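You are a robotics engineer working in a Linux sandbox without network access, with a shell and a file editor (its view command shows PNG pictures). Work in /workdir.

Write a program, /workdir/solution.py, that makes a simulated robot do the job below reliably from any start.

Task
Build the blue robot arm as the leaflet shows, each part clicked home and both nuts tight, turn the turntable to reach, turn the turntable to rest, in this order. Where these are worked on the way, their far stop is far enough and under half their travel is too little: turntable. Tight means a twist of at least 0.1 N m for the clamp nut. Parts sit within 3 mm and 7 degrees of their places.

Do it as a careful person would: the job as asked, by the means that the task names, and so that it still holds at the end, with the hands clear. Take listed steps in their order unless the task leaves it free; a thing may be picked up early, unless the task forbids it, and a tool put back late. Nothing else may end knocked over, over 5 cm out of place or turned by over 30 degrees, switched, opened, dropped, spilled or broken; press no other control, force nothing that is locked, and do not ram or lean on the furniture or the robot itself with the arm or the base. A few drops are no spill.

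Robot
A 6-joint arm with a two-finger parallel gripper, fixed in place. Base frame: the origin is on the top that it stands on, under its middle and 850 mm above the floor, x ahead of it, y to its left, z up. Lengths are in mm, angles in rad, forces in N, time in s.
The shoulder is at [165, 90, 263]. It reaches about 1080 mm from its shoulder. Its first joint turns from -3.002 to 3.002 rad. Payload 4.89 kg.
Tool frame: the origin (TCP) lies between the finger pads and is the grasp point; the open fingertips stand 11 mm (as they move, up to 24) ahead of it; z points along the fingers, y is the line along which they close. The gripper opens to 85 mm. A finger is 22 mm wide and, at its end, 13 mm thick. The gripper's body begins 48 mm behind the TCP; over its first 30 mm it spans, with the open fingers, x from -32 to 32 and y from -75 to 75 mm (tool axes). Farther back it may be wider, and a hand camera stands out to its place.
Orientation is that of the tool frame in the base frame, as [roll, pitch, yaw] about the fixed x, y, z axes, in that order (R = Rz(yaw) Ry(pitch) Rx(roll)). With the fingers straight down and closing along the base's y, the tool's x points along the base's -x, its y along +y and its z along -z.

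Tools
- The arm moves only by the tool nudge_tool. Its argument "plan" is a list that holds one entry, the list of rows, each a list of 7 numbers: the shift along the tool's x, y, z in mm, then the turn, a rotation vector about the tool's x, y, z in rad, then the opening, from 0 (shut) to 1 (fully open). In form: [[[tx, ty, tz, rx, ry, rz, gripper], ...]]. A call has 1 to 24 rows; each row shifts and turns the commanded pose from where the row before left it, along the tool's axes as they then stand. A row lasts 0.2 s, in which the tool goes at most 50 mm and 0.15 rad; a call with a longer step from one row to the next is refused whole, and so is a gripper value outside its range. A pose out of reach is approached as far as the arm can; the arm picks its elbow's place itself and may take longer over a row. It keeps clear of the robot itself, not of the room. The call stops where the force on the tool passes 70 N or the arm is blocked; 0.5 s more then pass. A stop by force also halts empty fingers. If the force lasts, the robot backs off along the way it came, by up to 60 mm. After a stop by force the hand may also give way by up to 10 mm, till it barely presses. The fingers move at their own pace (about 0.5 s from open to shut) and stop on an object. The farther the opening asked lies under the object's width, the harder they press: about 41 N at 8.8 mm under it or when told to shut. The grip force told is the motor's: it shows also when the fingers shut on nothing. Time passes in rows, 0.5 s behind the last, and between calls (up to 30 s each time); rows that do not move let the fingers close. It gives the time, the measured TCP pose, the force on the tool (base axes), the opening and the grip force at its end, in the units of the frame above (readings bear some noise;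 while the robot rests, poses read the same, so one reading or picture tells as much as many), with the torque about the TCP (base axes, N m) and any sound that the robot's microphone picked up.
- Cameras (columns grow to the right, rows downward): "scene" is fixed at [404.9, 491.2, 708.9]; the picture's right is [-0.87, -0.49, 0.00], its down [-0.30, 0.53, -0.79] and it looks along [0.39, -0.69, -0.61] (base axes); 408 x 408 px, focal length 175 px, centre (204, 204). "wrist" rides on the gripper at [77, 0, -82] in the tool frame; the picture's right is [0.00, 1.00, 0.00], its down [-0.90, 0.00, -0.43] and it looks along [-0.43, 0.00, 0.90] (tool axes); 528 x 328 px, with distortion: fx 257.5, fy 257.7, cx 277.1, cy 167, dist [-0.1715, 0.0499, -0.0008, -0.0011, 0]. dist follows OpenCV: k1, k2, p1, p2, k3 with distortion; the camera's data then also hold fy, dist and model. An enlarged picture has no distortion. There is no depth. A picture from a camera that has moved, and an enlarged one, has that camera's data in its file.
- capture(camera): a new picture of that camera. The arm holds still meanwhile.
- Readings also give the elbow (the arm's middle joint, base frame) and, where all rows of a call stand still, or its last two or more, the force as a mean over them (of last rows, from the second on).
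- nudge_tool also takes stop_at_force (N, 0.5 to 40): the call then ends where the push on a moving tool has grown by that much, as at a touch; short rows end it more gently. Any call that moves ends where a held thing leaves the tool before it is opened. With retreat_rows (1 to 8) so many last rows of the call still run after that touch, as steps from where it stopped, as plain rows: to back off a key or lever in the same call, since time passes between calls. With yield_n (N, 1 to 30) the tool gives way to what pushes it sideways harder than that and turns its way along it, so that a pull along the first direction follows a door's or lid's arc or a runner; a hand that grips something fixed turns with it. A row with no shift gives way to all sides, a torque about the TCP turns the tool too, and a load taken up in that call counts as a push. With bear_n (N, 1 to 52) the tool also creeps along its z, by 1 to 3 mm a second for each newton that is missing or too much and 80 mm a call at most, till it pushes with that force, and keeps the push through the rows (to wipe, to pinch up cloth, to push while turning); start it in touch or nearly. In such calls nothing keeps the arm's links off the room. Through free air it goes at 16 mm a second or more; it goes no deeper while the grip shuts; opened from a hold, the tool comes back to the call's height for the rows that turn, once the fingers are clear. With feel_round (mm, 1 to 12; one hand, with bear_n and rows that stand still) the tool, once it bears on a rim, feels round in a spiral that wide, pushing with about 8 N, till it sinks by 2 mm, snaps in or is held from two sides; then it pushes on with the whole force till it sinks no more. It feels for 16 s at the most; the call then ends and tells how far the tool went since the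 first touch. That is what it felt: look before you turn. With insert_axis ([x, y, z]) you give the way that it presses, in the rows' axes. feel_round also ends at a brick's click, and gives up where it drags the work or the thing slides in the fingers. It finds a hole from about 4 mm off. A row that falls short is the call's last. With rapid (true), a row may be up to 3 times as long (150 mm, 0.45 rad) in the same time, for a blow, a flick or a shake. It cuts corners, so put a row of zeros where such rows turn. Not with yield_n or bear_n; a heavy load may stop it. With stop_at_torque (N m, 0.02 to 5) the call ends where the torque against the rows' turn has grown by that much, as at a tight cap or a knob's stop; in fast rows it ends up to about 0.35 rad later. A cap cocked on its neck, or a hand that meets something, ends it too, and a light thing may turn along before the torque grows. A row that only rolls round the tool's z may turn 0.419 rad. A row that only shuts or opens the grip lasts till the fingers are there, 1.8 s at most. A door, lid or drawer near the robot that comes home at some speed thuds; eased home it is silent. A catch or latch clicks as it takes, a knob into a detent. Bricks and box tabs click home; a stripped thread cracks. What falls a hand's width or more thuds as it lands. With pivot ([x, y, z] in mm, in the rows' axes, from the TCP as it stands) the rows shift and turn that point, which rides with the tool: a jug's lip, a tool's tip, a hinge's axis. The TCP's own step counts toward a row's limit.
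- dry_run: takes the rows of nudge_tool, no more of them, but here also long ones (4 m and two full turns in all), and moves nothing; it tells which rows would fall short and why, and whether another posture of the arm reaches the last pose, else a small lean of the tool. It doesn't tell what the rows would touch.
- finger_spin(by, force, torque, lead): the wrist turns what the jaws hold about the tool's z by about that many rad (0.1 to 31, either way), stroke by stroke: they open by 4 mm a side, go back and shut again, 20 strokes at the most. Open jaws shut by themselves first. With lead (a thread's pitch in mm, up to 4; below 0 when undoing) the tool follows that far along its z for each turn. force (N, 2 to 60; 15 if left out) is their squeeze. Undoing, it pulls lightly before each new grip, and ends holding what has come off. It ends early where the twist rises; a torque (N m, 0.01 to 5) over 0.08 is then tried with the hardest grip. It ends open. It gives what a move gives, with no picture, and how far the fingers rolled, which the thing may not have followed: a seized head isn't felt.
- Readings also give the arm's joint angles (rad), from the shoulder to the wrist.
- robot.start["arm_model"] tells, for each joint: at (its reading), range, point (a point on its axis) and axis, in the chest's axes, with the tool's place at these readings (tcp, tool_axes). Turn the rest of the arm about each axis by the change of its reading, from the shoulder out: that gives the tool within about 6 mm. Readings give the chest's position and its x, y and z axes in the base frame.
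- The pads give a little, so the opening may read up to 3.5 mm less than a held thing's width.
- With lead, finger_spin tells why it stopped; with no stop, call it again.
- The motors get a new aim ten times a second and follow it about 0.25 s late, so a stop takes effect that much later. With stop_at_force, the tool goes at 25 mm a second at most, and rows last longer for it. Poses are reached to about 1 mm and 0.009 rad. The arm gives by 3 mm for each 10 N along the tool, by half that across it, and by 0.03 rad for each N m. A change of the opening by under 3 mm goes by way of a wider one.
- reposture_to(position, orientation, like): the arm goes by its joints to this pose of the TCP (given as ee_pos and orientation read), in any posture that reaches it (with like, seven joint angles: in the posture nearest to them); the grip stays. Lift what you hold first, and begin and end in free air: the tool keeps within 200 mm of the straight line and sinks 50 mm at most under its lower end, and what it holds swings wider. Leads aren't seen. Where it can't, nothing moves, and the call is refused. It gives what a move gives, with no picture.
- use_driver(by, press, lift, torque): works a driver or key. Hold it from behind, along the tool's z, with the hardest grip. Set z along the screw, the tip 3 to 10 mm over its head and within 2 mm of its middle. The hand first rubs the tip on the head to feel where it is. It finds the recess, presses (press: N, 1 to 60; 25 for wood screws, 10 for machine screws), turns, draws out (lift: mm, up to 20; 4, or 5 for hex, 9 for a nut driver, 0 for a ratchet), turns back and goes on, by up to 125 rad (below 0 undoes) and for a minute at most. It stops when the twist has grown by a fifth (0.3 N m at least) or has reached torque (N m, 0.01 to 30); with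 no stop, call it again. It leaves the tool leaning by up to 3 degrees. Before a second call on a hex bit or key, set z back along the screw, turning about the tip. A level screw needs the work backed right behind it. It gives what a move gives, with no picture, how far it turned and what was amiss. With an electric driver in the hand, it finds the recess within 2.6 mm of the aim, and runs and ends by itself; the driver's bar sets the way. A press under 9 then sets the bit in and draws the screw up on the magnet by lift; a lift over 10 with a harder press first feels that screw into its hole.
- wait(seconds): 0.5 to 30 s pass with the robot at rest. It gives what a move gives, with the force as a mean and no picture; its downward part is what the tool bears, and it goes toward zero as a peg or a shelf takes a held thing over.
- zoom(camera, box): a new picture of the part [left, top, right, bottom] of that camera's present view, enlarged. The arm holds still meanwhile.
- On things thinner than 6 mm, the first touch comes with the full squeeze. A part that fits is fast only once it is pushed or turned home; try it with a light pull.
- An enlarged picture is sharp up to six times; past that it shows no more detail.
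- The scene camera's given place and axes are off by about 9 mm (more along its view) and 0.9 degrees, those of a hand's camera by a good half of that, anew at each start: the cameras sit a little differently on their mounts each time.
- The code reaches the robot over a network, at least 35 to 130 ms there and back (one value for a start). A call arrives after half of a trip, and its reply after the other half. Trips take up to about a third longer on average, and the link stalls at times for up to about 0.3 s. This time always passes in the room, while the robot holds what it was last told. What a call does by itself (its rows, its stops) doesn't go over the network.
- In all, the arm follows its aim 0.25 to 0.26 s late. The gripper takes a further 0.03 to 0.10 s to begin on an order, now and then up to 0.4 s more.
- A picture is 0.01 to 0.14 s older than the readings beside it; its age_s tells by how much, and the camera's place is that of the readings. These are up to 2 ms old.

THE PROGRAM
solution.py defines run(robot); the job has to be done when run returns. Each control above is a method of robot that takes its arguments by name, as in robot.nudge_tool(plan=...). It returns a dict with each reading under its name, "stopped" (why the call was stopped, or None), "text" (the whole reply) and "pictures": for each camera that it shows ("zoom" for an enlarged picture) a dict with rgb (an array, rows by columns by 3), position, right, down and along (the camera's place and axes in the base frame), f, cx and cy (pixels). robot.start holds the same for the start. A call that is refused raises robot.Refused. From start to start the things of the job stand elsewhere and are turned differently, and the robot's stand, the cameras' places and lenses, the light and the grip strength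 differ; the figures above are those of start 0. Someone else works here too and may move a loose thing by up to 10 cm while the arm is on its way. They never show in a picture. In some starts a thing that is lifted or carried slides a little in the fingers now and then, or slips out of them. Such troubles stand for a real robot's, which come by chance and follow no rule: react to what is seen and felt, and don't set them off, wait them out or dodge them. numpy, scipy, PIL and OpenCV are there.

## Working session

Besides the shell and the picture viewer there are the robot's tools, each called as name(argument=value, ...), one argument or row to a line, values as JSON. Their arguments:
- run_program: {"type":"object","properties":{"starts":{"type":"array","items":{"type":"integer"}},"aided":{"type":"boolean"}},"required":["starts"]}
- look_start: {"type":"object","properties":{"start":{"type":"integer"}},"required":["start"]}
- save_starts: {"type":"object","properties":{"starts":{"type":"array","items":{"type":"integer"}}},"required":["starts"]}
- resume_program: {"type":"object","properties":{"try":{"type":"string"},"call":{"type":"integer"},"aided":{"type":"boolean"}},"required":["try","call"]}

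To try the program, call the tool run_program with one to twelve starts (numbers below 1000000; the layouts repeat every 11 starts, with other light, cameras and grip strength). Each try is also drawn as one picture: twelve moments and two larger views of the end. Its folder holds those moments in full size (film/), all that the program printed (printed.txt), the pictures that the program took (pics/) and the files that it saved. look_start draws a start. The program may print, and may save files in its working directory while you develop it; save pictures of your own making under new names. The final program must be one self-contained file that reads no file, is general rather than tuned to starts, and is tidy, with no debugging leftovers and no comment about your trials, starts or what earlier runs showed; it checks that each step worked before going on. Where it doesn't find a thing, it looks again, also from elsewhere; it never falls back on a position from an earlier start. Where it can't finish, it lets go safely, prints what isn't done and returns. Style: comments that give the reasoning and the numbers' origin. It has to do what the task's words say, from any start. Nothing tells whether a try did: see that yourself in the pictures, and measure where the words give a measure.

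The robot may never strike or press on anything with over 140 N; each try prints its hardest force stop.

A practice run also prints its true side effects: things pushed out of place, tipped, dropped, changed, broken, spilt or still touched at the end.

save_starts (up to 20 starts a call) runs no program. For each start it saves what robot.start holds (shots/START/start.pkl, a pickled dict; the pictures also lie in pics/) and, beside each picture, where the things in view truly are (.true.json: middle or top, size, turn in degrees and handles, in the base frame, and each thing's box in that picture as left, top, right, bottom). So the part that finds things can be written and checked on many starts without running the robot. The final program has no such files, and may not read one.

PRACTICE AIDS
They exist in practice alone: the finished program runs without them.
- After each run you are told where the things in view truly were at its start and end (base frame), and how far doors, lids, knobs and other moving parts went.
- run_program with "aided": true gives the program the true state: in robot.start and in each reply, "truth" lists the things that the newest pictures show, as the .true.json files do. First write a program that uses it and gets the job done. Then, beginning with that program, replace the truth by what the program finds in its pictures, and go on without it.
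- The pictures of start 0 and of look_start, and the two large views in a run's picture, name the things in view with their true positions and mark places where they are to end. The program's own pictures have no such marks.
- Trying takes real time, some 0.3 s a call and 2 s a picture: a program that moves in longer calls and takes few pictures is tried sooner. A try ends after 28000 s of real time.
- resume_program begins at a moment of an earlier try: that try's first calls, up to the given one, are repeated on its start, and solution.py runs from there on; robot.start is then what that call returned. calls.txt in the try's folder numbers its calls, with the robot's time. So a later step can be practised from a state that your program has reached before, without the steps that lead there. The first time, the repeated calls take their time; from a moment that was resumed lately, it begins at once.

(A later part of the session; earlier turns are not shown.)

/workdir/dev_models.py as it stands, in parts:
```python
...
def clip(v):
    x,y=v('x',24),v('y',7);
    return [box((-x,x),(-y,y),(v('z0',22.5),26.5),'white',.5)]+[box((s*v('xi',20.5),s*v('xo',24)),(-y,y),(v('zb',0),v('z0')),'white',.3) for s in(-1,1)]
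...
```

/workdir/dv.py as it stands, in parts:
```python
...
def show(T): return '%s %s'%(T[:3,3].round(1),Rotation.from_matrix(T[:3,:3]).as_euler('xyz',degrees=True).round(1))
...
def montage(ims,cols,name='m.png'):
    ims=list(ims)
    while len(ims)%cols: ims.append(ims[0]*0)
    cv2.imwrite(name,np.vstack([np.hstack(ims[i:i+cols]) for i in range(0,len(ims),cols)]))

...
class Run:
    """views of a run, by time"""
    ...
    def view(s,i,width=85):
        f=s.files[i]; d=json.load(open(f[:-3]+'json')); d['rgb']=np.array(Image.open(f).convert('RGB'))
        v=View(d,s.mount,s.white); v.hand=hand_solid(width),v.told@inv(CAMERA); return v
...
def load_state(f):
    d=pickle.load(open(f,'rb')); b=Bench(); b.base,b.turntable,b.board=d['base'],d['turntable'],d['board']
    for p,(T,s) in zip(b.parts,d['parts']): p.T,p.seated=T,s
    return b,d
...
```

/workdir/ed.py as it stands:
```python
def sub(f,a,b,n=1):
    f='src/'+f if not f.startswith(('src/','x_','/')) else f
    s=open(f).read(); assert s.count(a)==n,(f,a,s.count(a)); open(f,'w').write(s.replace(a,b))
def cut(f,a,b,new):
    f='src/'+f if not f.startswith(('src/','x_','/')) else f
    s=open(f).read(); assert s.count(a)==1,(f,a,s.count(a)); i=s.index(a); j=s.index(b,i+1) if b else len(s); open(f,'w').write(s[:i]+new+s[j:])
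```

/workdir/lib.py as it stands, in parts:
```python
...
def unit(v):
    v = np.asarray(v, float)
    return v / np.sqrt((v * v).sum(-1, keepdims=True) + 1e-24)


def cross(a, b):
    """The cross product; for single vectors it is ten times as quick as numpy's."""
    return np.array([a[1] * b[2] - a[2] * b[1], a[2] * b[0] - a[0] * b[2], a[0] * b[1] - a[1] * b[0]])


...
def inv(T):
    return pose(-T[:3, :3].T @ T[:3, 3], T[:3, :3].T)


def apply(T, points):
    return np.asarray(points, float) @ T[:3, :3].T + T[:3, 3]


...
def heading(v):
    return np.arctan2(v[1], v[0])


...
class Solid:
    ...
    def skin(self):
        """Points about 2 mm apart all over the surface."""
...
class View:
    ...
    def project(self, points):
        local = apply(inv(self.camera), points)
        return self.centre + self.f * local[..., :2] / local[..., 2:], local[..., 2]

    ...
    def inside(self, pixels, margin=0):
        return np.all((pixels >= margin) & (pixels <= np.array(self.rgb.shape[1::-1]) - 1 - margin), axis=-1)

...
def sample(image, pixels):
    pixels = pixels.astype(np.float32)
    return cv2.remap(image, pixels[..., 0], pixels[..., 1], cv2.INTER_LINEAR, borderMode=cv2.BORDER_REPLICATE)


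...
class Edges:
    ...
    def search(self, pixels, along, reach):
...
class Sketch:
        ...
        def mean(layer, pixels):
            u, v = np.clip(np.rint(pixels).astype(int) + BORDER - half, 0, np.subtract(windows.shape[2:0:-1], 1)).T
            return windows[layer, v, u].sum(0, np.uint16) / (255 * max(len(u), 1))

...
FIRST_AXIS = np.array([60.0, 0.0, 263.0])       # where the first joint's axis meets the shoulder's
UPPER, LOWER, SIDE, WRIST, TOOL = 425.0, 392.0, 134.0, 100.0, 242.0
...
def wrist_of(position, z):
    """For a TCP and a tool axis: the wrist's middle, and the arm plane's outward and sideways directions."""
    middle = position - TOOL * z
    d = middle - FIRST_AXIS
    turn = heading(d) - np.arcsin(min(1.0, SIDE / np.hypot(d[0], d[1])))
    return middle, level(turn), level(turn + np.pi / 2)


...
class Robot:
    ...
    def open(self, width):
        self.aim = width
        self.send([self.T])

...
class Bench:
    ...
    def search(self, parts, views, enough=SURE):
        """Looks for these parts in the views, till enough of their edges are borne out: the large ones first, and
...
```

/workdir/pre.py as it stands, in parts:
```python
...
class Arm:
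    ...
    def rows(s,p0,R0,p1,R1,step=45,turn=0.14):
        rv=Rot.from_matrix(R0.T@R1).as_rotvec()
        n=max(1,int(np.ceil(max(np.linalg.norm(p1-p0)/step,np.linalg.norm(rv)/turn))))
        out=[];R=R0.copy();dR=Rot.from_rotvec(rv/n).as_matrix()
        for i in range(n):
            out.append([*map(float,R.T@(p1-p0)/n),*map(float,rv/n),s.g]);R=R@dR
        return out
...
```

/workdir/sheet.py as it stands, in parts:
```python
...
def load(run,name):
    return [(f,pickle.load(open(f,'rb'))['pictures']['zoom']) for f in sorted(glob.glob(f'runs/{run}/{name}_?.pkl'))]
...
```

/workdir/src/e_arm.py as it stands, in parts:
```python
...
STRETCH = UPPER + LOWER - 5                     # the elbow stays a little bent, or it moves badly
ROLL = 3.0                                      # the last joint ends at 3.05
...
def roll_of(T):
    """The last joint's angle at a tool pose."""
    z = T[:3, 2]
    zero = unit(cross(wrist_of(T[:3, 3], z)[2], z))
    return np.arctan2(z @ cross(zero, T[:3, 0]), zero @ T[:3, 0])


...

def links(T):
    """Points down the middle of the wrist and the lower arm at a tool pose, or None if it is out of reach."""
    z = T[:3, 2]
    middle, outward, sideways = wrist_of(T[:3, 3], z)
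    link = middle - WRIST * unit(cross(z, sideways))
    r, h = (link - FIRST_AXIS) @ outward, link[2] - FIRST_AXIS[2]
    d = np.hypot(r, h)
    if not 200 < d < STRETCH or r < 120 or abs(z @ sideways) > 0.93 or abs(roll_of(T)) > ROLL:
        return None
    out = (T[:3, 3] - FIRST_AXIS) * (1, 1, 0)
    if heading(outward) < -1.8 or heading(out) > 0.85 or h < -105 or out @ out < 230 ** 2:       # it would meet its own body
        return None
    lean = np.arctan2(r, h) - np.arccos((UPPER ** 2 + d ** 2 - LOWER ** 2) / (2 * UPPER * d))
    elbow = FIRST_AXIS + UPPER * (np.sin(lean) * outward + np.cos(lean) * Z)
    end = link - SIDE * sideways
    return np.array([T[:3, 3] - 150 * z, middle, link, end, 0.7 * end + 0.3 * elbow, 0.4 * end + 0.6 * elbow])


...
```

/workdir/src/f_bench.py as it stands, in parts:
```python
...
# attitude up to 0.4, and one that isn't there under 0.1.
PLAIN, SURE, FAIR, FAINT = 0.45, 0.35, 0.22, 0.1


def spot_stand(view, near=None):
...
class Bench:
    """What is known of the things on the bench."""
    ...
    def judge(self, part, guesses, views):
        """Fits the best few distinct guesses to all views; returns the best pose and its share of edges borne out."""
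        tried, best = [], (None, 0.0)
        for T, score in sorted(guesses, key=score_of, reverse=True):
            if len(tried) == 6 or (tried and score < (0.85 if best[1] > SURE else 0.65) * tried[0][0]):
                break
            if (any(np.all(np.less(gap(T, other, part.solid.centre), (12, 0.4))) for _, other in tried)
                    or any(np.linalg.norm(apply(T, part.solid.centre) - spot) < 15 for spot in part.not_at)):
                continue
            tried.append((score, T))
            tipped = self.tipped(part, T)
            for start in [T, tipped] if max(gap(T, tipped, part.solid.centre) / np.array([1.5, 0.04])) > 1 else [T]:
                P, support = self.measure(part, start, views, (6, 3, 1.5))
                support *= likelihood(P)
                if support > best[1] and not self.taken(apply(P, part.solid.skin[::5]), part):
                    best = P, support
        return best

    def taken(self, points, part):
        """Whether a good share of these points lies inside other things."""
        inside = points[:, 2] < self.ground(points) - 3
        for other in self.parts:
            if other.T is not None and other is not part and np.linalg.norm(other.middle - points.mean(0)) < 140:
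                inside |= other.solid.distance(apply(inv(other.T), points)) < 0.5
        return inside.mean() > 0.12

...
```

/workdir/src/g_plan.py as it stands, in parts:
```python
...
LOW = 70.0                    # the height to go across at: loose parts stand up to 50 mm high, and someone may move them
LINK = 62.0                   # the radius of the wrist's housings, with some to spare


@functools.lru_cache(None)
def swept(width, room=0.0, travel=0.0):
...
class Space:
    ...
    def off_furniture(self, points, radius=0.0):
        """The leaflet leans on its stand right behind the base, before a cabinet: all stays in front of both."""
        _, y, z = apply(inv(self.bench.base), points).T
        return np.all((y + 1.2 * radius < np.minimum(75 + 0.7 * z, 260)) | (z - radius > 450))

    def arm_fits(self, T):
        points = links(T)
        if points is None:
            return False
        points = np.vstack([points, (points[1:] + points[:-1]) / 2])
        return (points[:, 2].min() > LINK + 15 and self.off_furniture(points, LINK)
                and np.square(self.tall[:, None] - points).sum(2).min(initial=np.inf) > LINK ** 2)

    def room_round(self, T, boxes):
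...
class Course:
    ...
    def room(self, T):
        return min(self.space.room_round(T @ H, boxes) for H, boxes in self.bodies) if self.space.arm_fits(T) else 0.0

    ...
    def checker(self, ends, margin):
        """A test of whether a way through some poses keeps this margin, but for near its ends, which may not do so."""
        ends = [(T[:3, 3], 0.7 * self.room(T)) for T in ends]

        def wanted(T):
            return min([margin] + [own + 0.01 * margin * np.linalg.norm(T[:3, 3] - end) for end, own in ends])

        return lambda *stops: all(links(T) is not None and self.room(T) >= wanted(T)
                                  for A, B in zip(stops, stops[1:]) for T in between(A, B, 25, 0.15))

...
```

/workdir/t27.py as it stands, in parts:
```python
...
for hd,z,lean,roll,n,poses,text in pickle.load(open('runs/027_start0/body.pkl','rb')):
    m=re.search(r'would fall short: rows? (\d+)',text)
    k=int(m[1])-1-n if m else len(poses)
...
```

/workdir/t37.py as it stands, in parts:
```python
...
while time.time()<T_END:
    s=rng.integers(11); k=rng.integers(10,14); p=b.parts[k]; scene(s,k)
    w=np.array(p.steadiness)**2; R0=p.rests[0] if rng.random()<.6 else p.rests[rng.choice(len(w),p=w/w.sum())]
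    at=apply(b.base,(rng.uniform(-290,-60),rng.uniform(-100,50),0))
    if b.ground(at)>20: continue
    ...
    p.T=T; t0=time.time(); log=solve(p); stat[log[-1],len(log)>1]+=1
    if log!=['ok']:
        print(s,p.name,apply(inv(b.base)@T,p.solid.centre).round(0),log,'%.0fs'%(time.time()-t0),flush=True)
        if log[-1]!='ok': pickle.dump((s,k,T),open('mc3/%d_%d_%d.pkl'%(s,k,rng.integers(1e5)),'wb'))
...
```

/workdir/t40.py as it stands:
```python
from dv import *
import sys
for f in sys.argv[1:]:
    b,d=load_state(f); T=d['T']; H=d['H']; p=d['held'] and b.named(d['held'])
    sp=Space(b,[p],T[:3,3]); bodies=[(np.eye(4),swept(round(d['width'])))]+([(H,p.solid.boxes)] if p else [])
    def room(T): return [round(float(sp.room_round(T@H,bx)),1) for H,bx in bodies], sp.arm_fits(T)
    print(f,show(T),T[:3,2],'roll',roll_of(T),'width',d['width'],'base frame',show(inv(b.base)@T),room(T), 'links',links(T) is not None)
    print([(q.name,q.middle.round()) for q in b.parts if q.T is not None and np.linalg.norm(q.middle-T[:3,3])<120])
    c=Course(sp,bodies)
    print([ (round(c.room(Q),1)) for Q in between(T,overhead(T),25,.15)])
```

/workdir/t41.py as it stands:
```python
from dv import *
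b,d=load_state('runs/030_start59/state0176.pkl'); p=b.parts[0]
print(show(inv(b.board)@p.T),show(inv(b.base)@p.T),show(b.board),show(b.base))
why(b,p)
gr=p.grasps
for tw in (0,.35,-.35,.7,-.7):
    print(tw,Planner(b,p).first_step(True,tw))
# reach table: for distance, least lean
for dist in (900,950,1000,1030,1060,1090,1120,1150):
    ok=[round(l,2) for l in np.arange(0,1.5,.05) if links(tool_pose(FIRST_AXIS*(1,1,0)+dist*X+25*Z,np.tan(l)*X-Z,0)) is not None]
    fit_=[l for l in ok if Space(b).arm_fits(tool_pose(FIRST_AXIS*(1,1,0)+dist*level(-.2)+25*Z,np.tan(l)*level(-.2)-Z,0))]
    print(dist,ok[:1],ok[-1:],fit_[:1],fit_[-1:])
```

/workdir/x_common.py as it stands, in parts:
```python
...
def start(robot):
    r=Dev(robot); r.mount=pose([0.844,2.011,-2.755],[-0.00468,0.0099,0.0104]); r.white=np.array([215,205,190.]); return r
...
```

run_program(
  starts=[4],
  aided=true,
)

```text
start 4: the program ran to its end; ended at 2 s after 24 calls; force stops 0; side effects: none; picture: runs/031_start4/film.png
truly, at the start (base frame, mm): robot arm base middle [885.0, 205.0, 31.0], turned 0.0 degrees; clamp bar middle [719.0, 1.0, 12.0], turned -143.0 degrees; control board middle [674.0, 128.0, 10.0], turned 13.0 degrees; battery pack middle [1052.0, -49.0, 11.0], turned -68.0 degrees; shoulder servo middle [811.0, -84.0, 27.0], turned -88.0 degrees; clamp nut middle [474.0, 12.0, 7.0], turned 162.0 degrees; clamp nut middle [748.0, -110.0, 7.0], turned -57.0 degrees; upper arm middle [459.0, 78.0, 23.0], turned 79.0 degrees; elbow servo middle [418.0, 21.0, 18.0], turned -163.0 degrees; servo clip middle [568.0, -16.0, 21.0], turned -152.0 degrees; forearm middle [632.0, -118.0, 7.0], turned -165.0 degrees; claw plate middle [1022.0, 65.0, 11.0], turned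 -161.0 degrees; claw servo middle [803.0, 9.0, 23.0], turned 121.0 degrees; claw finger middle [974.0, -27.0, 6.0], turned -7.0 degrees; claw finger middle [848.0, 71.0, 14.0], turned 73.0 degrees; turntable middle [869.0, 208.0, 68.0], turned to 0.0 degrees (shut 0.0, open 120.0)
truly, at the end (base frame, mm): robot arm base middle [885.0, 205.0, 31.0], turned 0.0 degrees; clamp bar middle [719.0, 1.0, 12.0], turned -143.0 degrees; control board middle [674.0, 128.0, 10.0], turned 13.0 degrees; battery pack middle [1052.0, -49.0, 11.0], turned -68.0 degrees; shoulder servo middle [811.0, -84.0, 27.0], turned -88.0 degrees; clamp nut middle [474.0, 12.0, 7.0], turned 162.0 degrees; clamp nut middle [748.0, -110.0, 7.0], turned -57.0 degrees; upper arm middle [459.0, 78.0, 23.0], turned 79.0 degrees; elbow servo middle [418.0, 21.0, 18.0], turned -163.0 degrees; servo clip middle [568.0, -16.0, 21.0], turned -152.0 degrees; forearm middle [632.0, -118.0, 7.0], turned -165.0 degrees; claw plate middle [1022.0, 65.0, 11.0], turned -161.0 degrees; claw servo middle [803.0, 9.0, 23.0], turned 121.0 degrees; claw finger middle [974.0, -27.0, 6.0], turned -7.0 degrees; claw finger middle [848.0, 71.0, 14.0], turned 73.0 degrees; turntable middle [869.0, 208.0, 68.0], turned to 0.0 degrees (shut 0.0, open 120.0)
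truly, parts that move: turntable turns from 0 (shut) to 120 (open) degrees: 0 at the start, 0 to 0 on the way, 0 at the end
would fall short: row 20 (row 20: joint 2, 3 at its end (1 is at the shoulder); short by 2.0 mm and 0.087 rad; no clear posture reaches the last pose from here)
```

```bash
cd /workdir; cat > t42.py <<'E'
from dv import *
d=pickle.load(open('runs/031_start4/far.pkl','rb'))
def rh(T):
    z=T[:3,2]; m,o,s=wrist_of(T[:3,3],z); link=m-WRIST*unit(cross(z,s)); r,h=(link-FIRST_AXIS)@o,link[2]-FIRST_AXIS[2]; dd=np.hypot(r,h)
    lean=np.arctan2(r,h)-np.arccos(min(1,(UPPER**2+dd**2-LOWER**2)/(2*UPPER*dd)))
    return 'd%.0f h%.0f sh%.2f'%(dd,h,lean)
for hd,D,leans,poses,text in d:
    m=re.search(r'rows? (\d+)',text); rows=[int(x) for x in re.findall(r'\d+',text.split('(')[0])]
    print(hd,D,[('%.2f'%leans[r-2],rh(poses[r-2])) for r in rows[:1] if r>1],text[:170].replace('would fall short: ',''))
E
python t42.py; python -c "
import pickle
s=pickle.load(open('/workdir/shots/4/start.pkl','rb')); print(s['arm_model'])"
```

```text
-1.1 800 [] every row is in reach
-1.1 950 [] every row is in reach
-1.1 1030 [('1.50', 'd834 h-321 sh1.97')] row 20 (row 20: joint 2, 3 at its end (1 is at the shoulder); short by 2.0 mm and 0.087 rad; no clear posture reaches the last pose from here)
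-1.1 1060 [('0.70', 'd826 h-117 sh1.71')] row 2, 3, 14, 15, 16, 17, 18, 19, 20 (row 2: joint 3 at its end (1 is at the shoulder); short by 56.0 mm and 0.0 rad; no clear posture reaches the last 
-1.1 1090 [] row 1, 2, 3, 4, 5, 6, 7, 8, 9, 10, 11, 12, 13, 14, 15, 16, 17, 18, 19, 20 (row 1: joint 3 at its end (1 is at the shoulder); short by 25.0 mm and 0.035 
-1.1 1120 [] row 1, 2, 3, 4, 5, 6, 7, 8, 9, 10, 11, 12, 13, 14, 15, 16, 17, 18, 19, 20 (row 1: joint 3 at its end (1 is at the shoulder); short by 50.0 mm and 0.07 r
-0.5 800 [] every row is in reach
-0.5 950 [] every row is in reach
-0.5 1030 [('1.50', 'd834 h-321 sh1.97')] row 20 (row 20: joint 2, 3 at its end (1 is at the shoulder); short by 2.0 mm and 0.087 rad; no clear posture reaches the last pose from here)
-0.5 1060 [('0.70', 'd826 h-117 sh1.71')] row 2, 3, 14, 15, 16, 17, 18, 19, 20 (row 2: joint 3 at its end (1 is at the shoulder); short by 78.0 mm and 0.0 rad; no clear posture reaches the last 
-0.5 1090 [] row 1, 2, 3, 4, 5, 6, 7, 8, 9, 10, 11, 12, 13, 14, 15, 16, 17, 18, 19, 20 (row 1: joint 3 at its end (1 is at the shoulder); short by 25.0 mm and 0.035 
-0.5 1120 [] row 1, 2, 3, 4, 5, 6, 7, 8, 9, 10, 11, 12, 13, 14, 15, 16, 17, 18, 19, 20 (row 1: joint 3 at its end (1 is at the shoulder); short by 51.0 mm and 0.07 r
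-0.05 800 [] every row is in reach
-0.05 950 [] every row is in reach
-0.05 1030 [('1.45', 'd826 h-308 sh1.95')] row 19, 20 (row 19: joint 2, 3 at its end (1 is at the shoulder); short by 0.0 mm and 0.052 rad; no clear posture reaches the last pose from here)
-0.05 1060 [('0.70', 'd826 h-117 sh1.71')] row 2, 3, 14, 15, 16, 17, 18, 19, 20 (row 2: joint 3 at its end (1 is at the shoulder); short by 89.0 mm and 0.0 rad; no clear posture reaches the last 
-0.05 1090 [] row 1, 2, 3, 4, 5, 6, 7, 8, 9, 10, 11, 12, 13, 14, 15, 16, 17, 18, 19, 20 (row 1: joint 3 at its end (1 is at the shoulder); short by 25.0 mm and 0.035 
-0.05 1120 [] row 1, 2, 3, 4, 5, 6, 7, 8, 9, 10, 11, 12, 13, 14, 15, 16, 17, 18, 19, 20 (row 1: joint 3 at its end (1 is at the shoulder); short by 51.0 mm and 0.052 
0.25 800 [] every row is in reach
0.25 950 [] every row is in reach
0.25 1030 [('1.45', 'd826 h-308 sh1.95')] row 19, 20 (row 19: joint 2, 3 at its end (1 is at the shoulder); short by 1.0 mm and 0.052 rad; no clear posture reaches the last pose from here)
0.25 1060 [('0.70', 'd826 h-117 sh1.71')] row 2, 3, 14, 15, 16, 17, 18, 19, 20 (row 2: joint 3 at its end (1 is at the shoulder); short by 89.0 mm and 0.0 rad; no clear posture reaches the last 
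0.25 1090 [] row 1, 2, 3, 4, 5, 6, 7, 8, 9, 10, 11, 12, 13, 14, 15, 16, 17, 18, 19, 20 (row 1: joint 3 at its end (1 is at the shoulder); short by 24.0 mm and 0.035 
0.25 1120 [] row 1, 2, 3, 4, 5, 6, 7, 8, 9, 10, 11, 12, 13, 14, 15, 16, 17, 18, 19, 20 (row 1: joint 3 at its end (1 is at the shoulder); short by 51.0 mm and 0.052 
{'at': [-0.19373, -0.13474, 0.0, 1.98357, 1.84848, 1.57097, -0.19356], 'range': [[-2.96706, 2.96706], [-1.65806, 1.95477], [0.0, 0.0], [0.03491, 2.86234], [-1.15192, 4.76475], [-2.96706, 2.96706], [-3.05433, 3.05433]], 'point': [[60.0, 0.0, 0.0], [86.6, 135.4, 0.0], [86.6, 135.4, 0.0], [5.3, 17.9, 421.2], [375.2, -54.7, 313.6], [399.7, 69.9, 313.6], [497.8, 50.6, 213.6]], 'axis': [[0.0, 0.0, 1.0], [0.1925, 0.9813, 0.0], [0.0, 0.0, 0.0], [0.1925, 0.9813, 0.0], [-0.1925, -0.9813, 0.0], [-0.9813, 0.1925, 0.0002], [-0.0002, -0.0001, -1.0]], 'slides': [False, False, False, False, False, False, False], 'tcp': [497.7, 50.6, 71.6], 'tool_axes': [[-1.0, 0.0003, 0.0002], [0.0003, 1.0, -0.0001], [-0.0002, -0.0001, -1.0]]}
```

```bash
cd /workdir; ls runs/*/body.pkl; cat > t43.py <<'E'
from dv import *
d=pickle.load(open(glob.glob('runs/*/body.pkl')[-1],'rb'))
def rh(T):
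    z=T[:3,2]; m,o,s=wrist_of(T[:3,3],z); link=m-WRIST*unit(cross(z,s)); return (link-FIRST_AXIS)@o,link[2]-FIRST_AXIS[2],heading(o)
for hd,z,lean,roll,n,poses,text in d:
    if roll!=0: continue
    rows=[int(x) for x in re.findall(r'\d+',text.split('(')[0])] if 'short' in text else []
    rows=[r for r in rows if r>n]
    print(hd,z,lean,'first bad r%.0f h%.0f hd%.1f'%rh(poses[rows[0]-n-1]) if rows else 'ok to r%.0f h%.0f hd%.1f'%rh(poses[-1]),text.split('(')[1][:60] if rows else '')
E
python t43.py
```

```text
runs/027_start0/body.pkl
-1.4 20 -0.4 first bad r200 h16 hd-1.8 row 14: the arm would meet the robot's body; short by 7.0 mm
-1.4 20 0 first bad r149 h-1 hd-1.9 row 9: the arm would meet the robot's body; short by 13.0 mm
-1.4 20 0.5 first bad r113 h-72 hd-2.0 row 2: the arm would meet the robot's body; short by 144.0 m
-1.4 130 -0.4 first bad r124 h124 hd-2.0 row 20: the arm would meet the robot's body; short by 5.0 mm
-1.4 130 0 first bad r111 h109 hd-2.0 row 12: the arm would meet the robot's body; short by 9.0 mm
-1.4 130 0.5 first bad r113 h38 hd-2.0 row 2: the arm would meet the robot's body; short by 75.0 mm
-1.4 300 -0.4 ok to r98 h293 hd-2.0 
-1.4 300 0 first bad r-30 h279 hd-2.5 row 21: the arm would meet the robot's body; short by 9.0 mm
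-1.4 300 0.5 first bad r-100 h249 hd-3.0 row 12: the arm would meet the robot's body; short by 9.0 mm
-0.7 20 -0.4 first bad r150 h15 hd-1.2 row 17: the arm would meet the robot's body; short by 14.0 m
-0.7 20 0 first bad r149 h-1 hd-1.2 row 8: the arm would meet the robot's body; short by 12.0 mm
-0.7 20 0.5 first bad r113 h-72 hd-1.3 row 2: the arm would meet the robot's body; short by 73.0 mm
-0.7 130 -0.4 first bad r124 h124 hd-1.3 row 19: the arm would meet the robot's body; short by 4.0 mm
-0.7 130 0 first bad r111 h109 hd-1.3 row 11: the arm would meet the robot's body; short by 9.0 mm
-0.7 130 0.5 first bad r113 h38 hd-1.3 row 2: the arm would meet the robot's body; short by 33.0 mm
-0.7 300 -0.4 ok to r98 h293 hd-1.3 
-0.7 300 0 first bad r-30 h279 hd-1.8 row 20: the arm would meet the robot's body; short by 9.0 mm
-0.7 300 0.5 first bad r-100 h249 hd-2.3 row 12: the arm would meet the robot's body; short by 9.0 mm
0 20 -0.4 first bad r150 h15 hd-0.5 row 17: the arm would meet the robot's body; short by 11.0 m
0 20 0 first bad r149 h-1 hd-0.5 row 8: the arm would meet the robot's body; short by 13.0 mm
0 20 0.5 first bad r113 h-72 hd-0.6 row 1: the arm would meet the robot's body; short by 106.0 m
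0 130 -0.4 first bad r124 h124 hd-0.6 row 19: the arm would meet the robot's body; short by 4.0 mm
0 130 0 first bad r111 h109 hd-0.6 row 11: the arm would meet the robot's body; short by 7.0 mm
0 130 0.5 first bad r113 h38 hd-0.6 row 1: the arm would meet the robot's body; short by 51.0 mm
0 300 -0.4 ok to r98 h293 hd-0.6 
0 300 0 first bad r-30 h279 hd-1.1 row 20: the arm would meet the robot's body; short by 8.0 mm
0 300 0.5 first bad r-100 h249 hd-1.6 row 11: the arm would meet the robot's body; short by 9.0 mm
0.7 20 -0.4 first bad r150 h15 hd0.2 row 17: the arm would meet the robot's body; short by 11.0 m
0.7 20 0 first bad r149 h-1 hd0.2 row 8: the arm would meet the robot's body; short by 13.0 mm
0.7 20 0.5 first bad r113 h-72 hd0.1 row 1: the arm would meet the robot's body; short by 228.0 m
0.7 130 -0.4 first bad r124 h124 hd0.1 row 19: the arm would meet the robot's body; short by 4.0 mm
0.7 130 0 first bad r111 h109 hd0.1 row 11: the arm would meet the robot's body; short by 8.0 mm
0.7 130 0.5 first bad r113 h38 hd0.1 row 1: the arm would meet the robot's body; short by 132.0 m
0.7 300 -0.4 ok to r98 h293 hd0.1 
0.7 300 0 first bad r-30 h279 hd-0.4 row 20: the arm would meet the robot's body; short by 7.0 mm
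0.7 300 0.5 first bad r-100 h249 hd-0.9 row 11: the arm would meet the robot's body; short by 9.0 mm
1.3 20 -0.4 first bad r150 h15 hd0.8 row 17: the arm would meet the robot's body; short by 10.0 m
1.3 20 0 first bad r234 h-1 hd0.9 row 1: the arm would meet the robot's body; short by 287.0 m
1.3 20 0.5 first bad r113 h-72 hd0.7 row 1: the arm would meet the robot's body; short by 340.0 m
1.3 130 -0.4 first bad r137 h124 hd0.8 row 18: the arm would meet the robot's body; short by 6.0 mm
1.3 130 0 first bad r111 h109 hd0.7 row 11: the arm would meet the robot's body; short by 13.0 m
1.3 130 0.5 first bad r113 h38 hd0.7 row 1: the arm would meet the robot's body; short by 301.0 m
1.3 300 -0.4 first bad r341 h297 hd1.0 row 1: the arm would meet the robot's body; short by 143.0 m
1.3 300 0 first bad r234 h279 hd0.9 row 1: the arm would meet the robot's body; short by 126.0 m
1.3 300 0.5 first bad r113 h208 hd0.7 row 1: the arm would meet the robot's body; short by 47.0 mm
```

```bash
cd /workdir; cp -r src src_030; cat ed.py; python - <<'E'
from ed import *
cut('src/e_arm.py','def links(T):','    lean = np.arctan2(r, h)','''def links(T, slack=0.0):
    """Points down the middle of the wrist and the lower arm at a tool pose, or None if it is out of reach.

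    slack (mm, or hundredths of a rad) widens the limits, all of which have more than 3 to spare.
    """
    z = T[:3, 2]
    middle, outward, sideways = wrist_of(T[:3, 3], z)
    link = middle - WRIST * unit(cross(z, sideways))
    r, h = (link - FIRST_AXIS) @ outward, link[2] - FIRST_AXIS[2]
    d, out = np.hypot(r, h), (T[:3, 3] - FIRST_AXIS)[:2]
    joints = [d - STRETCH, 200 - d, 120 - r, 100 * (abs(z @ sideways) - 0.93), 100 * (abs(roll_of(T)) - ROLL)]
    body = [100 * (-1.8 - heading(outward)), 100 * (heading(out) - 0.85), 230 - np.hypot(*out), min(-105 - h, 700 - r)]
    if max(joints + body) > slack:
        return None
''')
sub('src/g_plan.py','''    def arm_fits(self, T):
        points = links(T)
        if points is None:
            return False
        points = np.vstack([points, (points[1:] + points[:-1]) / 2])
        return (points[:, 2].min() > LINK + 15 and self.off_furniture(points, LINK)
                and np.square(self.tall[:, None] - points).sum(2).min(initial=np.inf) > LINK ** 2)
''','''    def arm_fits(self, T, slack=0.0):
        points, radius = links(T, slack), LINK - slack
        if points is None:
            return False
        points = np.vstack([points, (points[1:] + points[:-1]) / 2])
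        return (points[:, 2].min() > radius + 15 and self.off_furniture(points, radius)
                and np.square(self.tall[:, None] - points).sum(2).min(initial=np.inf) > radius ** 2)
''')
sub('src/g_plan.py','for H, boxes in self.bodies) if self.space.arm_fits(T) else 0.0','for H, boxes in self.bodies) if self.space.arm_fits(T, SLACK) else 0.0')
sub('src/g_plan.py','all(links(T) is not None and self.room(T) >= wanted(T)','all(links(T, SLACK) is not None and self.room(T) >= wanted(T)')
sub('src/g_plan.py','''with some to spare

''','''with some to spare
SLACK = 3.0                   # a pose chosen at one of the arm's limits is reached a little off it, so ways may pass them by this

''')
E
grep -n "def links" -A22 src/e_arm.py; ./mk.sh; python t40.py runs/030_start58/state0143.pkl | cut -c1-200; python t41.py
```

```text
def sub(f,a,b,n=1):
    f='src/'+f if not f.startswith(('src/','x_','/')) else f
    s=open(f).read(); assert s.count(a)==n,(f,a,s.count(a)); open(f,'w').write(s.replace(a,b))
def cut(f,a,b,new):
    f='src/'+f if not f.startswith(('src/','x_','/')) else f
    s=open(f).read(); assert s.count(a)==1,(f,a,s.count(a)); i=s.index(a); j=s.index(b,i+1) if b else len(s); open(f,'w').write(s[:i]+new+s[j:])
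34:def links(T, slack=0.0):
35-    """Points down the middle of the wrist and the lower arm at a tool pose, or None if it is out of reach.
36-
37-    slack (mm, or hundredths of a rad) widens the limits, all of which have more than 3 to spare.
38-    """
39-    z = T[:3, 2]
40-    middle, outward, sideways = wrist_of(T[:3, 3], z)
41-    link = middle - WRIST * unit(cross(z, sideways))
42-    r, h = (link - FIRST_AXIS) @ outward, link[2] - FIRST_AXIS[2]
43-    d, out = np.hypot(r, h), (T[:3, 3] - FIRST_AXIS)[:2]
44-    joints = [d - STRETCH, 200 - d, 120 - r, 100 * (abs(z @ sideways) - 0.93), 100 * (abs(roll_of(T)) - ROLL)]
45-    body = [100 * (-1.8 - heading(outward)), 100 * (heading(out) - 0.85), 230 - np.hypot(*out), min(-105 - h, 700 - r)]
46-    if max(joints + body) > slack:
47-        return None
48-    lean = np.arctan2(r, h) - np.arccos((UPPER ** 2 + d ** 2 - LOWER ** 2) / (2 * UPPER * d))
49-    elbow = FIRST_AXIS + UPPER * (np.sin(lean) * outward + np.cos(lean) * Z)
50-    end = link - SIDE * sideways
51-    return np.array([T[:3, 3] - 150 * z, middle, link, end, 0.7 * end + 0.3 * elbow, 0.4 * end + 0.6 * elbow])
52-
53-
54-def between(A, B, step=45.0, turn=0.13):
55-    """Poses from A to B: straight for the TCP, and rolling the way that the last joint allows."""
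56-    far, tilt = np.linalg.norm(B[:3, 3] - A[:3, 3]), angle(A[:3, 2], B[:3, 2])
runs/030_start58/state0143.pkl [ 653.3 -575.5   78.6] [-179.4   15.5  -44.8] [-0.18  0.2  -0.96] roll 3.003893832881527 width 0.0 base frame [  -0.1 -150.1   78.6] [-179.4   15.5    0.1] ([20.0], Fals
[('battery pack', array([ 653., -576.,   19.])), ('control board', array([ 594., -583.,   18.])), ('green claw finger', array([ 664., -539.,   13.]))]
[np.float32(20.0), np.float32(20.0), np.float32(20.0), np.float32(20.0), np.float32(20.0), np.float32(20.0), np.float32(20.0), np.float32(20.0), np.float32(20.0), np.float32(20.0), np.float32(20.0), n
[408.6 -62.1   0.1] [ -0.   -0.1 -68.6] [ 249.4 -262.3    0.1] [ -0.   -0.1 -68.6] [710.5   4.8   0. ] [ 0.  0. -0.] [869.6 204.9   0. ] [0. 0. 0.]
{(np.float64(29.7), 'reach'): 806, (np.float64(51.7), 'reach'): 486, (np.float64(51.7), 'ground'): 47, (np.float64(51.7), 'ok'): 20, (np.float64(51.7), 'arm'): 13}
0 Step(g=np.int64(3232), T=array([[   0.37,    0.93,   -0.  , 1119.15],
       [  -0.93,    0.37,    0.  ,  -57.35],
       [   0.  ,   -0.  ,    1.  ,    0.05],
       [   0.  ,    0.  ,    0.  ,    1.  ]]), room=12.0, straight=False, twist=0, cost=np.float64(9.04110192640871))
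0.35 None
-0.35 Step(g=np.int64(3244), T=array([[   0.02,    1.  ,    0.  , 1119.4 ],
       [  -1.  ,    0.02,    0.  ,  -58.65],
       [   0.  ,   -0.  ,    1.  ,    0.05],
       [   0.  ,    0.  ,    0.  ,    1.  ]]), room=24, straight=False, twist=-0.35, cost=np.float64(8.858917434920722))
0.7 None
-0.7 None
900 [np.float64(0.0)] [np.float64(0.6)] [np.float64(0.0)] [np.float64(0.6)]
950 [np.float64(0.15)] [np.float64(0.7)] [np.float64(0.15)] [np.float64(0.7)]
1000 [np.float64(0.4)] [np.float64(1.45)] [np.float64(0.4)] [np.float64(0.95)]
1030 [np.float64(0.6)] [np.float64(1.35)] [np.float64(0.6)] [np.float64(0.95)]
1060 [] [] [] []
1090 [] [] [] []
1120 [] [] [] []
1150 [] [] [] []
```

```bash
cd /workdir; sed -e 's/k=rng.integers(10,14)/k=rng.integers(14)/' -e 's/at=apply(b.base,(rng.uniform(-290,-60),rng.uniform(-100,50),0))/at=apply(b.base,(rng.uniform(100,300),rng.uniform(-330,-80),0))\n    if not 1000<np.hypot(*(at-FIRST_AXIS)[:2])<1075: continue/' -e "s/if log!=\['ok'\]:/if 1:/" -e "s/print(s,p.name,apply(inv(b.base)@T,p.solid.centre).round(0),log/print(s,p.name,int(np.hypot(*(at-FIRST_AXIS)[:2])),log/" -e 's/rng.random()<.6/rng.random()<1/' -e 's/R0=p.rests\[0\] if/R0=max(p.rests,key=lambda R:R[2]@p.T[2,:3]) if/' t37.py > t44.py; (timeout 400 python t44.py 1 240 > o1.txt &  timeout 400 python t44.py 2 240 > o2.txt; wait); cat o1.txt o2.txt | cut -c1-150 | sort -k3 | head -70
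```

```text
7 forearm 1016 ['ok'] 12s
7 forearm 1071 ['shove', 'NO PLAN'] 54s
Counter({('ok', False): 13, ('ok', True): 5, ('NO PLAN', False): 1, ('NO PLAN', True): 1})
Counter({('ok', False): 6, ('NO PLAN', True): 3, ('ok', True): 2})
7 upper arm 1002 ['twist', 'ok'] 7s
10 upper arm 1029 ['twist', 'ok'] 7s
6 clamp bar 1050 ['ok'] 12s
1 clamp bar 1050 ['twist', 'ok'] 10s
9 clamp bar 1069 ['shove', 'NO PLAN'] 112s
4 right clamp nut 1031 ['ok'] 6s
5 right clamp nut 1035 ['ok'] 5s
9 right clamp nut 1052 ['ok'] 3s
10 right clamp nut 1054 ['twist', 'ok'] 8s
7 right clamp nut 1057 ['ok'] 4s
2 left clamp nut 1074 ['shove', 'NO PLAN'] 103s
8 blue claw finger 1034 ['ok'] 4s
10 green claw finger 1053 ['ok'] 3s
3 green claw finger 1057 ['ok'] 7s
9 green claw finger 1071 ['shove', 'NO PLAN'] 34s
5 green claw finger 1074 ['NO PLAN'] 20s
0 servo clip 1021 ['ok'] 8s
2 servo clip 1027 ['ok'] 2s
7 servo clip 1029 ['ok'] 7s
4 servo clip 1054 ['ok'] 7s
2 battery pack 1013 ['ok'] 10s
5 claw plate 1014 ['twist', 'ok'] 10s
6 claw plate 1020 ['ok'] 10s
10 claw plate 1021 ['ok'] 2s
2 claw plate 1059 ['ok'] 2s
8 elbow servo 1027 ['ok'] 7s
4 claw servo 1032 ['ok'] 2s
2 claw servo 1047 ['twist', 'ok'] 9s
10 shoulder servo 1048 ['shove', 'ok'] 17s
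```

```bash
cd /workdir; grep -n "servo clip" runs/030_start56/log.txt | cut -c1-120 | head; awk '/== servo clip/{f=1} f' runs/030_start56/log.txt | cut -c1-190 | head -48
```

```text
110: 976 == servo clip  rt 1401 cpu 203
116:1011 == servo clip  rt 1438 cpu 207
125:1045 == servo clip  rt 1652 cpu 373
142:1285 == servo clip  rt 1883 cpu 429
150:1333   sits servo clip True 0.72 0.75 [-0.  -0.5 -0.3][ 0.7 -0.1  0. ] ['o60']
230:1806   sits servo clip True 0.68 0.74 [-0.1 -0.3 -0.5][ 0.4 -0.1 -0. ] 
 976 == servo clip  rt 1401 cpu 203
 989   examine 0.60 [ 269.2 -262.9   -0.7][-0.7 -0.1 97.4] moved 0.8 0.01 ['o39', 'o40']
 989   take w48.4+12 tip[ 0. -5. 11.] dir[ 0. -0. -1.] lean 1 roll -1.4 cost 1.0 seat 
1003   holds w48.4 23N [ 0.4  0.  -1. ][ 0.  -0.3  0. ]
1011      nudge_ {} h=51.1 F [1.  0.2 0.4] w0.1 ['stopped in row 8: the held thing left the tool']
1011   SETBACK it slipped out of the fingers
1011 == servo clip  rt 1438 cpu 207
1022   examine 0.03 [ 676.8 -408.7    2.5][ -3.1   2.7 127.2] moved 2.3 0.10 ['o41', 'o42']
1022   search 2 {'servo cli': 0.0}
1032   search 2 {'servo cli': 0.45, 'green cla': 0.0}
1045   examine 0.29 [ 753.7 -261.7    0. ][ 0.2 -0.1 39.2] moved 3.7 0.03 ['o43', 'o44']
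1045   search 2 {'servo cli': 0.31}
1045   shove None
1045   shove None
1045   SETBACK no grip on it was found
1045 == servo clip  rt 1652 cpu 373
1084   examine 0.25 [ 752.9 -263.     0. ][-0.3  0.  38.8] moved 1.5 0.01 ['o45', 'o46']
1084   search 2 {'servo cli': 0.39}
1084   examine 0.24 [ 794.4 -229.3    0.1][-0.2  0.1 40.2] moved 1.4 0.08 ['o47', 'o48']
1095   search 2 {'servo cli': 0.44, 'green cla': 0.0}
1113   examine 0.11 [ 664.3 -121.9    4.4][ -3.9  -6.5 117.2] moved 5.3 0.14 ['o49', 'o50']
1113   search 2 {'servo cli': 0.0}
1142   search 9 {'servo cli': 0.45, 'green cla': 0.36}
1157   examine 0.03 [ 187.3 -438.1   -0.3][ 1.8 -0.5 94.6] moved 2.4 0.03 ['o51', 'o52']
1157   search 2 {'servo cli': 0.25}
1157   examine 0.25 [ 267.2 -481.1    7. ][  90.    -0.1 -132.9] moved 0.0 0.00 ['o53', 'o54']
1228   search 23 {'servo cli': 0.43}
1256   examine 0.64 [ 467.3 -397.6   34. ][-179.8    0.   126.3] moved 0.3 0.01 ['o55', 'o56']
1256   take w48.4+12 tip[ 0.  2. 15.] dir[ 0.  -0.7  0.7] lean 45 roll 1.0 cost 12.5 PARK 
1271   holds w48.4 23N [ 0.4  0.  -0.2][ 0.  -0.3  0. ]
1271   parking [ 555.3 -529.4   15.6][ 90.   0. -30.] [ 555.3 -529.4   14.9][ 90.   0. -30.]
1280   regard 0.33 0.51 drift 0.0 [0.4 0.6 0.3][ 0.4  0.5 -0.1] 
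1285 == servo clip  rt 1883 cpu 429
1295   examine 0.64 [ 556.8 -528.8   15. ][ 90.1  -0.1 -30.2] moved 1.6 0.00 ['o57', 'o58']
1295   take w48.4+12 tip[ 0. -6. 17.] dir[ 0.   0.5 -0.9] lean 60 roll 0.5 cost 4.1 seat 
1311   holds w48.3 23N [0.1 0.  0.4][0.  0.2 0. ]
1322   regard 0.23 0.77 drift 0.2 [0.8 0.3 0.6][-0.   0.1 -0.1] 
1322   track 0.57 [-0.   0.5  0. ][ 0.   0.  -0.2] angle -0.1 ['o59']
1330      nudge_ {'stop_at_force': 4} h=-0.4 F [-2.7 -1.3  0.6] w48.3 ['heard: snap', 'stopped in row 12: force']
1330   home True [-0.  -0.9 -0.4][  0.   -0.1 179.9]
1333   sits servo clip True 0.72 0.75 [-0.  -0.5 -0.3][ 0.7 -0.1  0. ] ['o60']
1333 == forearm  rt 1935 cpu 432
1344   examine 0.34 [ 337.5 -491.     1.5][ -9.7   4.7 156.5] moved 0.3 0.16 ['o61', 'o62']
1344   search 2 {'forearm': 0.34}
1344   take w13.8+12 tip[0. 0. 7.] dir[ 0.  0. -1.] lean 11 roll 2.2 cost 1.2 seat 
1367   holds w14.0 23N [0.4 0.  0.1][ 0.  -0.4  0. ]
1379   regard 0.32 0.39 drift 0.2 [-0.   0.1 -0.4][ 0.  -5.9  0. ] SLIP
1379   track 0.41 [-0.4 -1.   0. ][0.  0.  0.5] angle 0.4 ['o63']
```

```bash
cd /workdir; python - <<'E'
from dv import *
montage([cv2.resize(cv2.imread('runs/030_start56/o%03d.jpg'%n),(440,273)) for n in (41,43,44,47,49,51,53,55,56)],3)
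b,d=load_state(sorted(glob.glob('runs/030_start56/state*.pkl'))[0]); print(show(b.base),show(b.board))
for q in [(676,-408,0),(753,-262,0),(794,-229,0),(664,-122,0),(187,-438,0),(267,-481,0),(467,-397,0),(269,-263,0)]: print(apply(inv(b.base),q).round(),apply(inv(b.board),q).round())
E
```

```text
[ 760.  -467.9    0. ] [  0.    0.  -45.1] [ 506.3 -498.2    0. ] [  0.   0. -45.]
[-102.  -17.    0.] [ 56. 184.   0.]
[-151.  140.    0.] [  8. 341.   0.]
[-145.  193.    0.] [ 13. 394.   0.]
[-313.  176.    0.] [-154.  378.    0.]
[-426. -385.    0.] [-268. -183.    0.]
[-339. -359.    0.] [-181. -157.    0.]
[-257. -158.    0.] [-99.  44.   0.]
[-492. -203.    0.] [-334.   -1.    0.]
```

View /workdir/m.png

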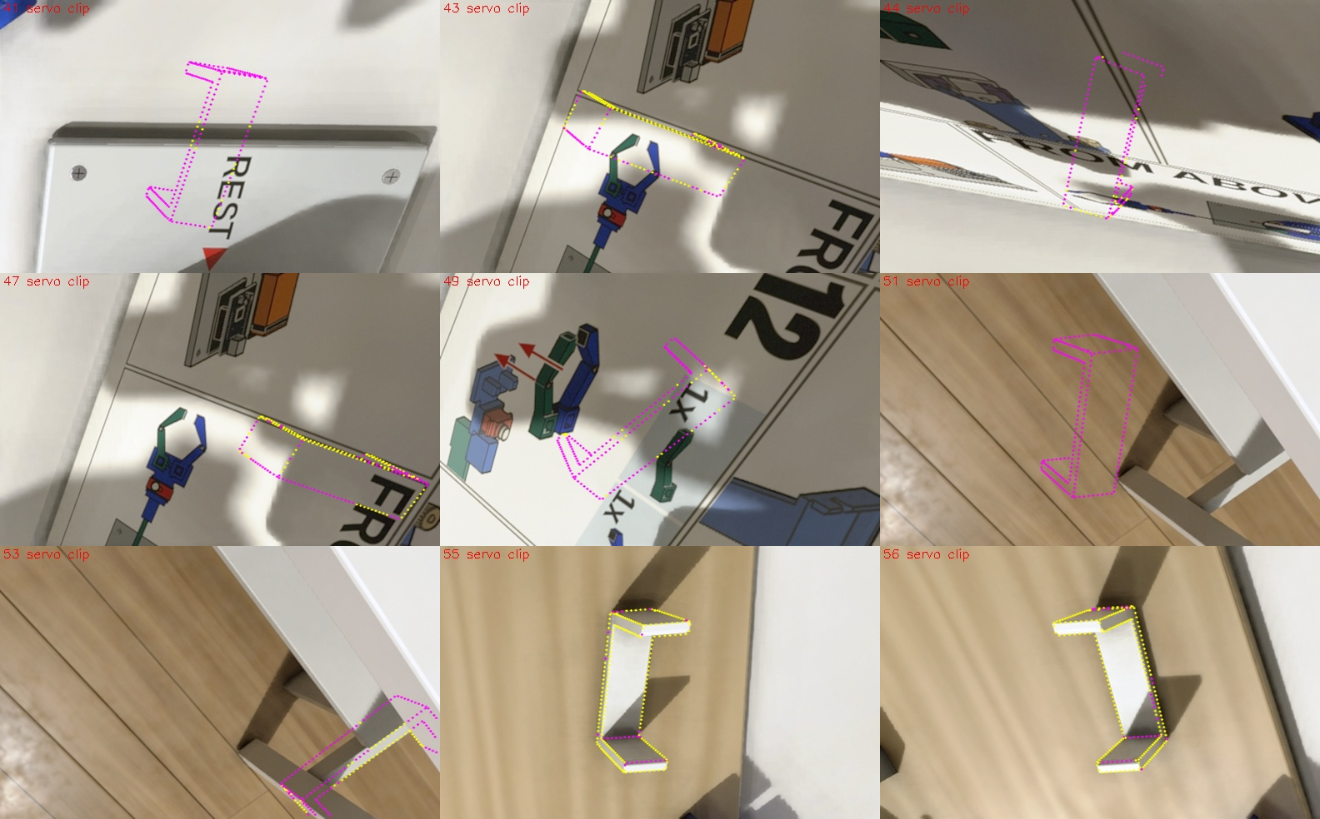

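```bash
cd /workdir; python - <<'E'
from ed import *
sub('f_bench.py','''                if support > best[1] and not self.taken(apply(P, part.solid.skin[::5]), part):
                    best = P, support
        return best
''','''                points = apply(P, part.solid.skin[::5])
                if support > best[1] and self.on_top(points.mean(0)) and not self.taken(points, part):
                    best = P, support
        return best

    def on_top(self, point):
        """Whether a point is over the free bench: the lines of the floor before it and of the leaflet behind it may look like a part."""
        return FRONT - 10 < apply(inv(self.board), point)[1] < BACK + 25
''')
sub('f_bench.py','''PLAIN, SURE, FAIR, FAINT = 0.45, 0.35, 0.22, 0.1
''','''PLAIN, SURE, FAIR, FAINT = 0.45, 0.35, 0.22, 0.1
FRONT, BACK = -130, 275       # the bench's edge and the leaflet's foot, from the middle of the parts board
''')
E
cat x_drop.py; python - <<'E'
from dv import *
for s in range(11):
    base,board,Ts=pickle.load(open('scene%d.pkl'%s,'rb')); b=Bench()
    ys=[apply(inv(board)@T,p.solid.centre) for p,T in zip(b.parts,Ts)]
    print(s,show(inv(board)@base),np.min(ys,0).round(),np.max(ys,0).round())
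E
```

```text
# ======== dev stress test: opens the fingers on the way, to exercise the recovery
RNG=[None]; DROPPED=set(); PDROP=0.4
_travel=Job.travel
def true_of(arm,name,cam='scene'):
    r=arm.robot.capture(camera=cam); key=name.split()[-1] if 'nut' in name or 'finger' in name else name
    return [(t['centre'],t.get('yaw'),t.get('tilt')) for t in r.get('truth',[]) if key in t['name']]
def travel(self,goal):
    arm,p=self.arm,self.held
    if RNG[0] is None: RNG[0]=np.random.default_rng(int(arm.lens['rgb'].sum())+SEED)
    if p and p not in DROPPED:
        DROPPED.add(p)
        if RNG[0].random()<PDROP:
            stops=Space(self.bench,[p],arm.T[:3,3]).route(arm.T,goal,[(np.eye(4),swept(round(arm.width))),(self.H,p.solid.boxes)])
            if stops:
                poses=[T for A,B in zip([arm.T]+stops,stops) for T in between(A,B)]
                k=RNG[0].integers(len(poses))
                arm.follow(poses[:k+1]); at=apply(arm.T@self.H,p.solid.centre)
                arm.open(min(FULL,arm.width+14)); arm.move(raised(arm.T,25)); arm.open(0); arm.call('wait',seconds=1)
                L('  DROP',p.name,'%d/%d'%(k+1,len(poses)),at,'->',true_of(arm,p.name))
                self.check_hold()
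    return _travel(self,goal)
Job.travel=travel
SEED=0
def a_nut(s,r,c,name,**k):
    if (name=='finger_spin' and ('rose' in r['text'] or k['force']>20)) or 'stop_at_torque' in k:
        L('     NUT',k.get('torque',k.get('stop_at_torque')),[t for t in true_of(s,'clamp nut','wrist') if t[0][2]>90 and np.hypot(*(np.array(t[0])-s.T[:3,3])[:2])<9])
wrapm(Robot,'call',after=a_nut)
0 [159.1 199.8   0. ] [0.  0.  0.5] [-242. -106.    6.] [365. 108.  25.]
1 [158.3 200.6   0. ] [ 0.   0.  -0.2] [-334. -110.    4.] [376. 107.  25.]
2 [158.4 200.4   0. ] [ 0.   0.  -0.3] [-284. -113.    4.] [223. 122.  27.]
3 [159.2 200.3   0. ] [0.  0.  0.1] [-350.  -98.    6.] [380. 121.  28.]
4 [158.7 200.3   0. ] [0. 0. 0.] [-292. -123.    6.] [342. 124.  27.]
5 [158.6 199.7   0. ] [0.  0.  0.1] [-263. -102.    4.] [319. 118.  26.]
6 [232.5 203.5   0. ] [ 0.   0.  -1.3] [-300. -107.    4.] [236. 124.  28.]
7 [239.7 196.3   0. ] [ 0.   0.  -3.3] [-303. -105.    6.] [354. 123.  27.]
8 [158.2 199.7   0. ] [0.  0.  0.3] [-282.  -74.    6.] [364. 126.  26.]
9 [158.8 199.8   0. ] [0.  0.  0.1] [-299. -114.    6.] [327. 119.  27.]
10 [159.1 200.3   0. ] [0.  0.  0.2] [-295.  -65.    4.] [361. 122.  28.]
```

```bash
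cd /workdir; cat > t45.py <<'E'
from dv import *
ims=[]
for st in (56,59,51,58):
    R=Run(30,st); b,d=load_state(sorted(glob.glob('runs/030_start%d/state*.pkl'%st))[0])
    # ortho picture in the board frame from the wide views
    xs,ys=np.meshgrid(np.arange(-560,560,2.),np.arange(340,-220,-2.)); P=apply(b.board,np.dstack([xs,ys,0*xs]))
    out=np.zeros(xs.shape+(3,),np.float32)
    for i in range(min(22,len(R.files))):
        v=R.view(i); 
        if v.f>330 and i>0 and not 9<i<20: continue
        px,dep=v.project(P); m=v.inside(px)&(dep>0); out[m]=sample(v.rgb,px)[m]
    im=(255*np.clip(out[...,::-1]*.85,0,1)**.6).astype(np.uint8).copy()
    for y in (-130,275): cv2.line(im,(0,(340-y)//2),(560,(340-y)//2),(0,0,255),1)
    ims.append(im)
montage(ims,2)
E
python t45.py
```

```text
(no output)
```

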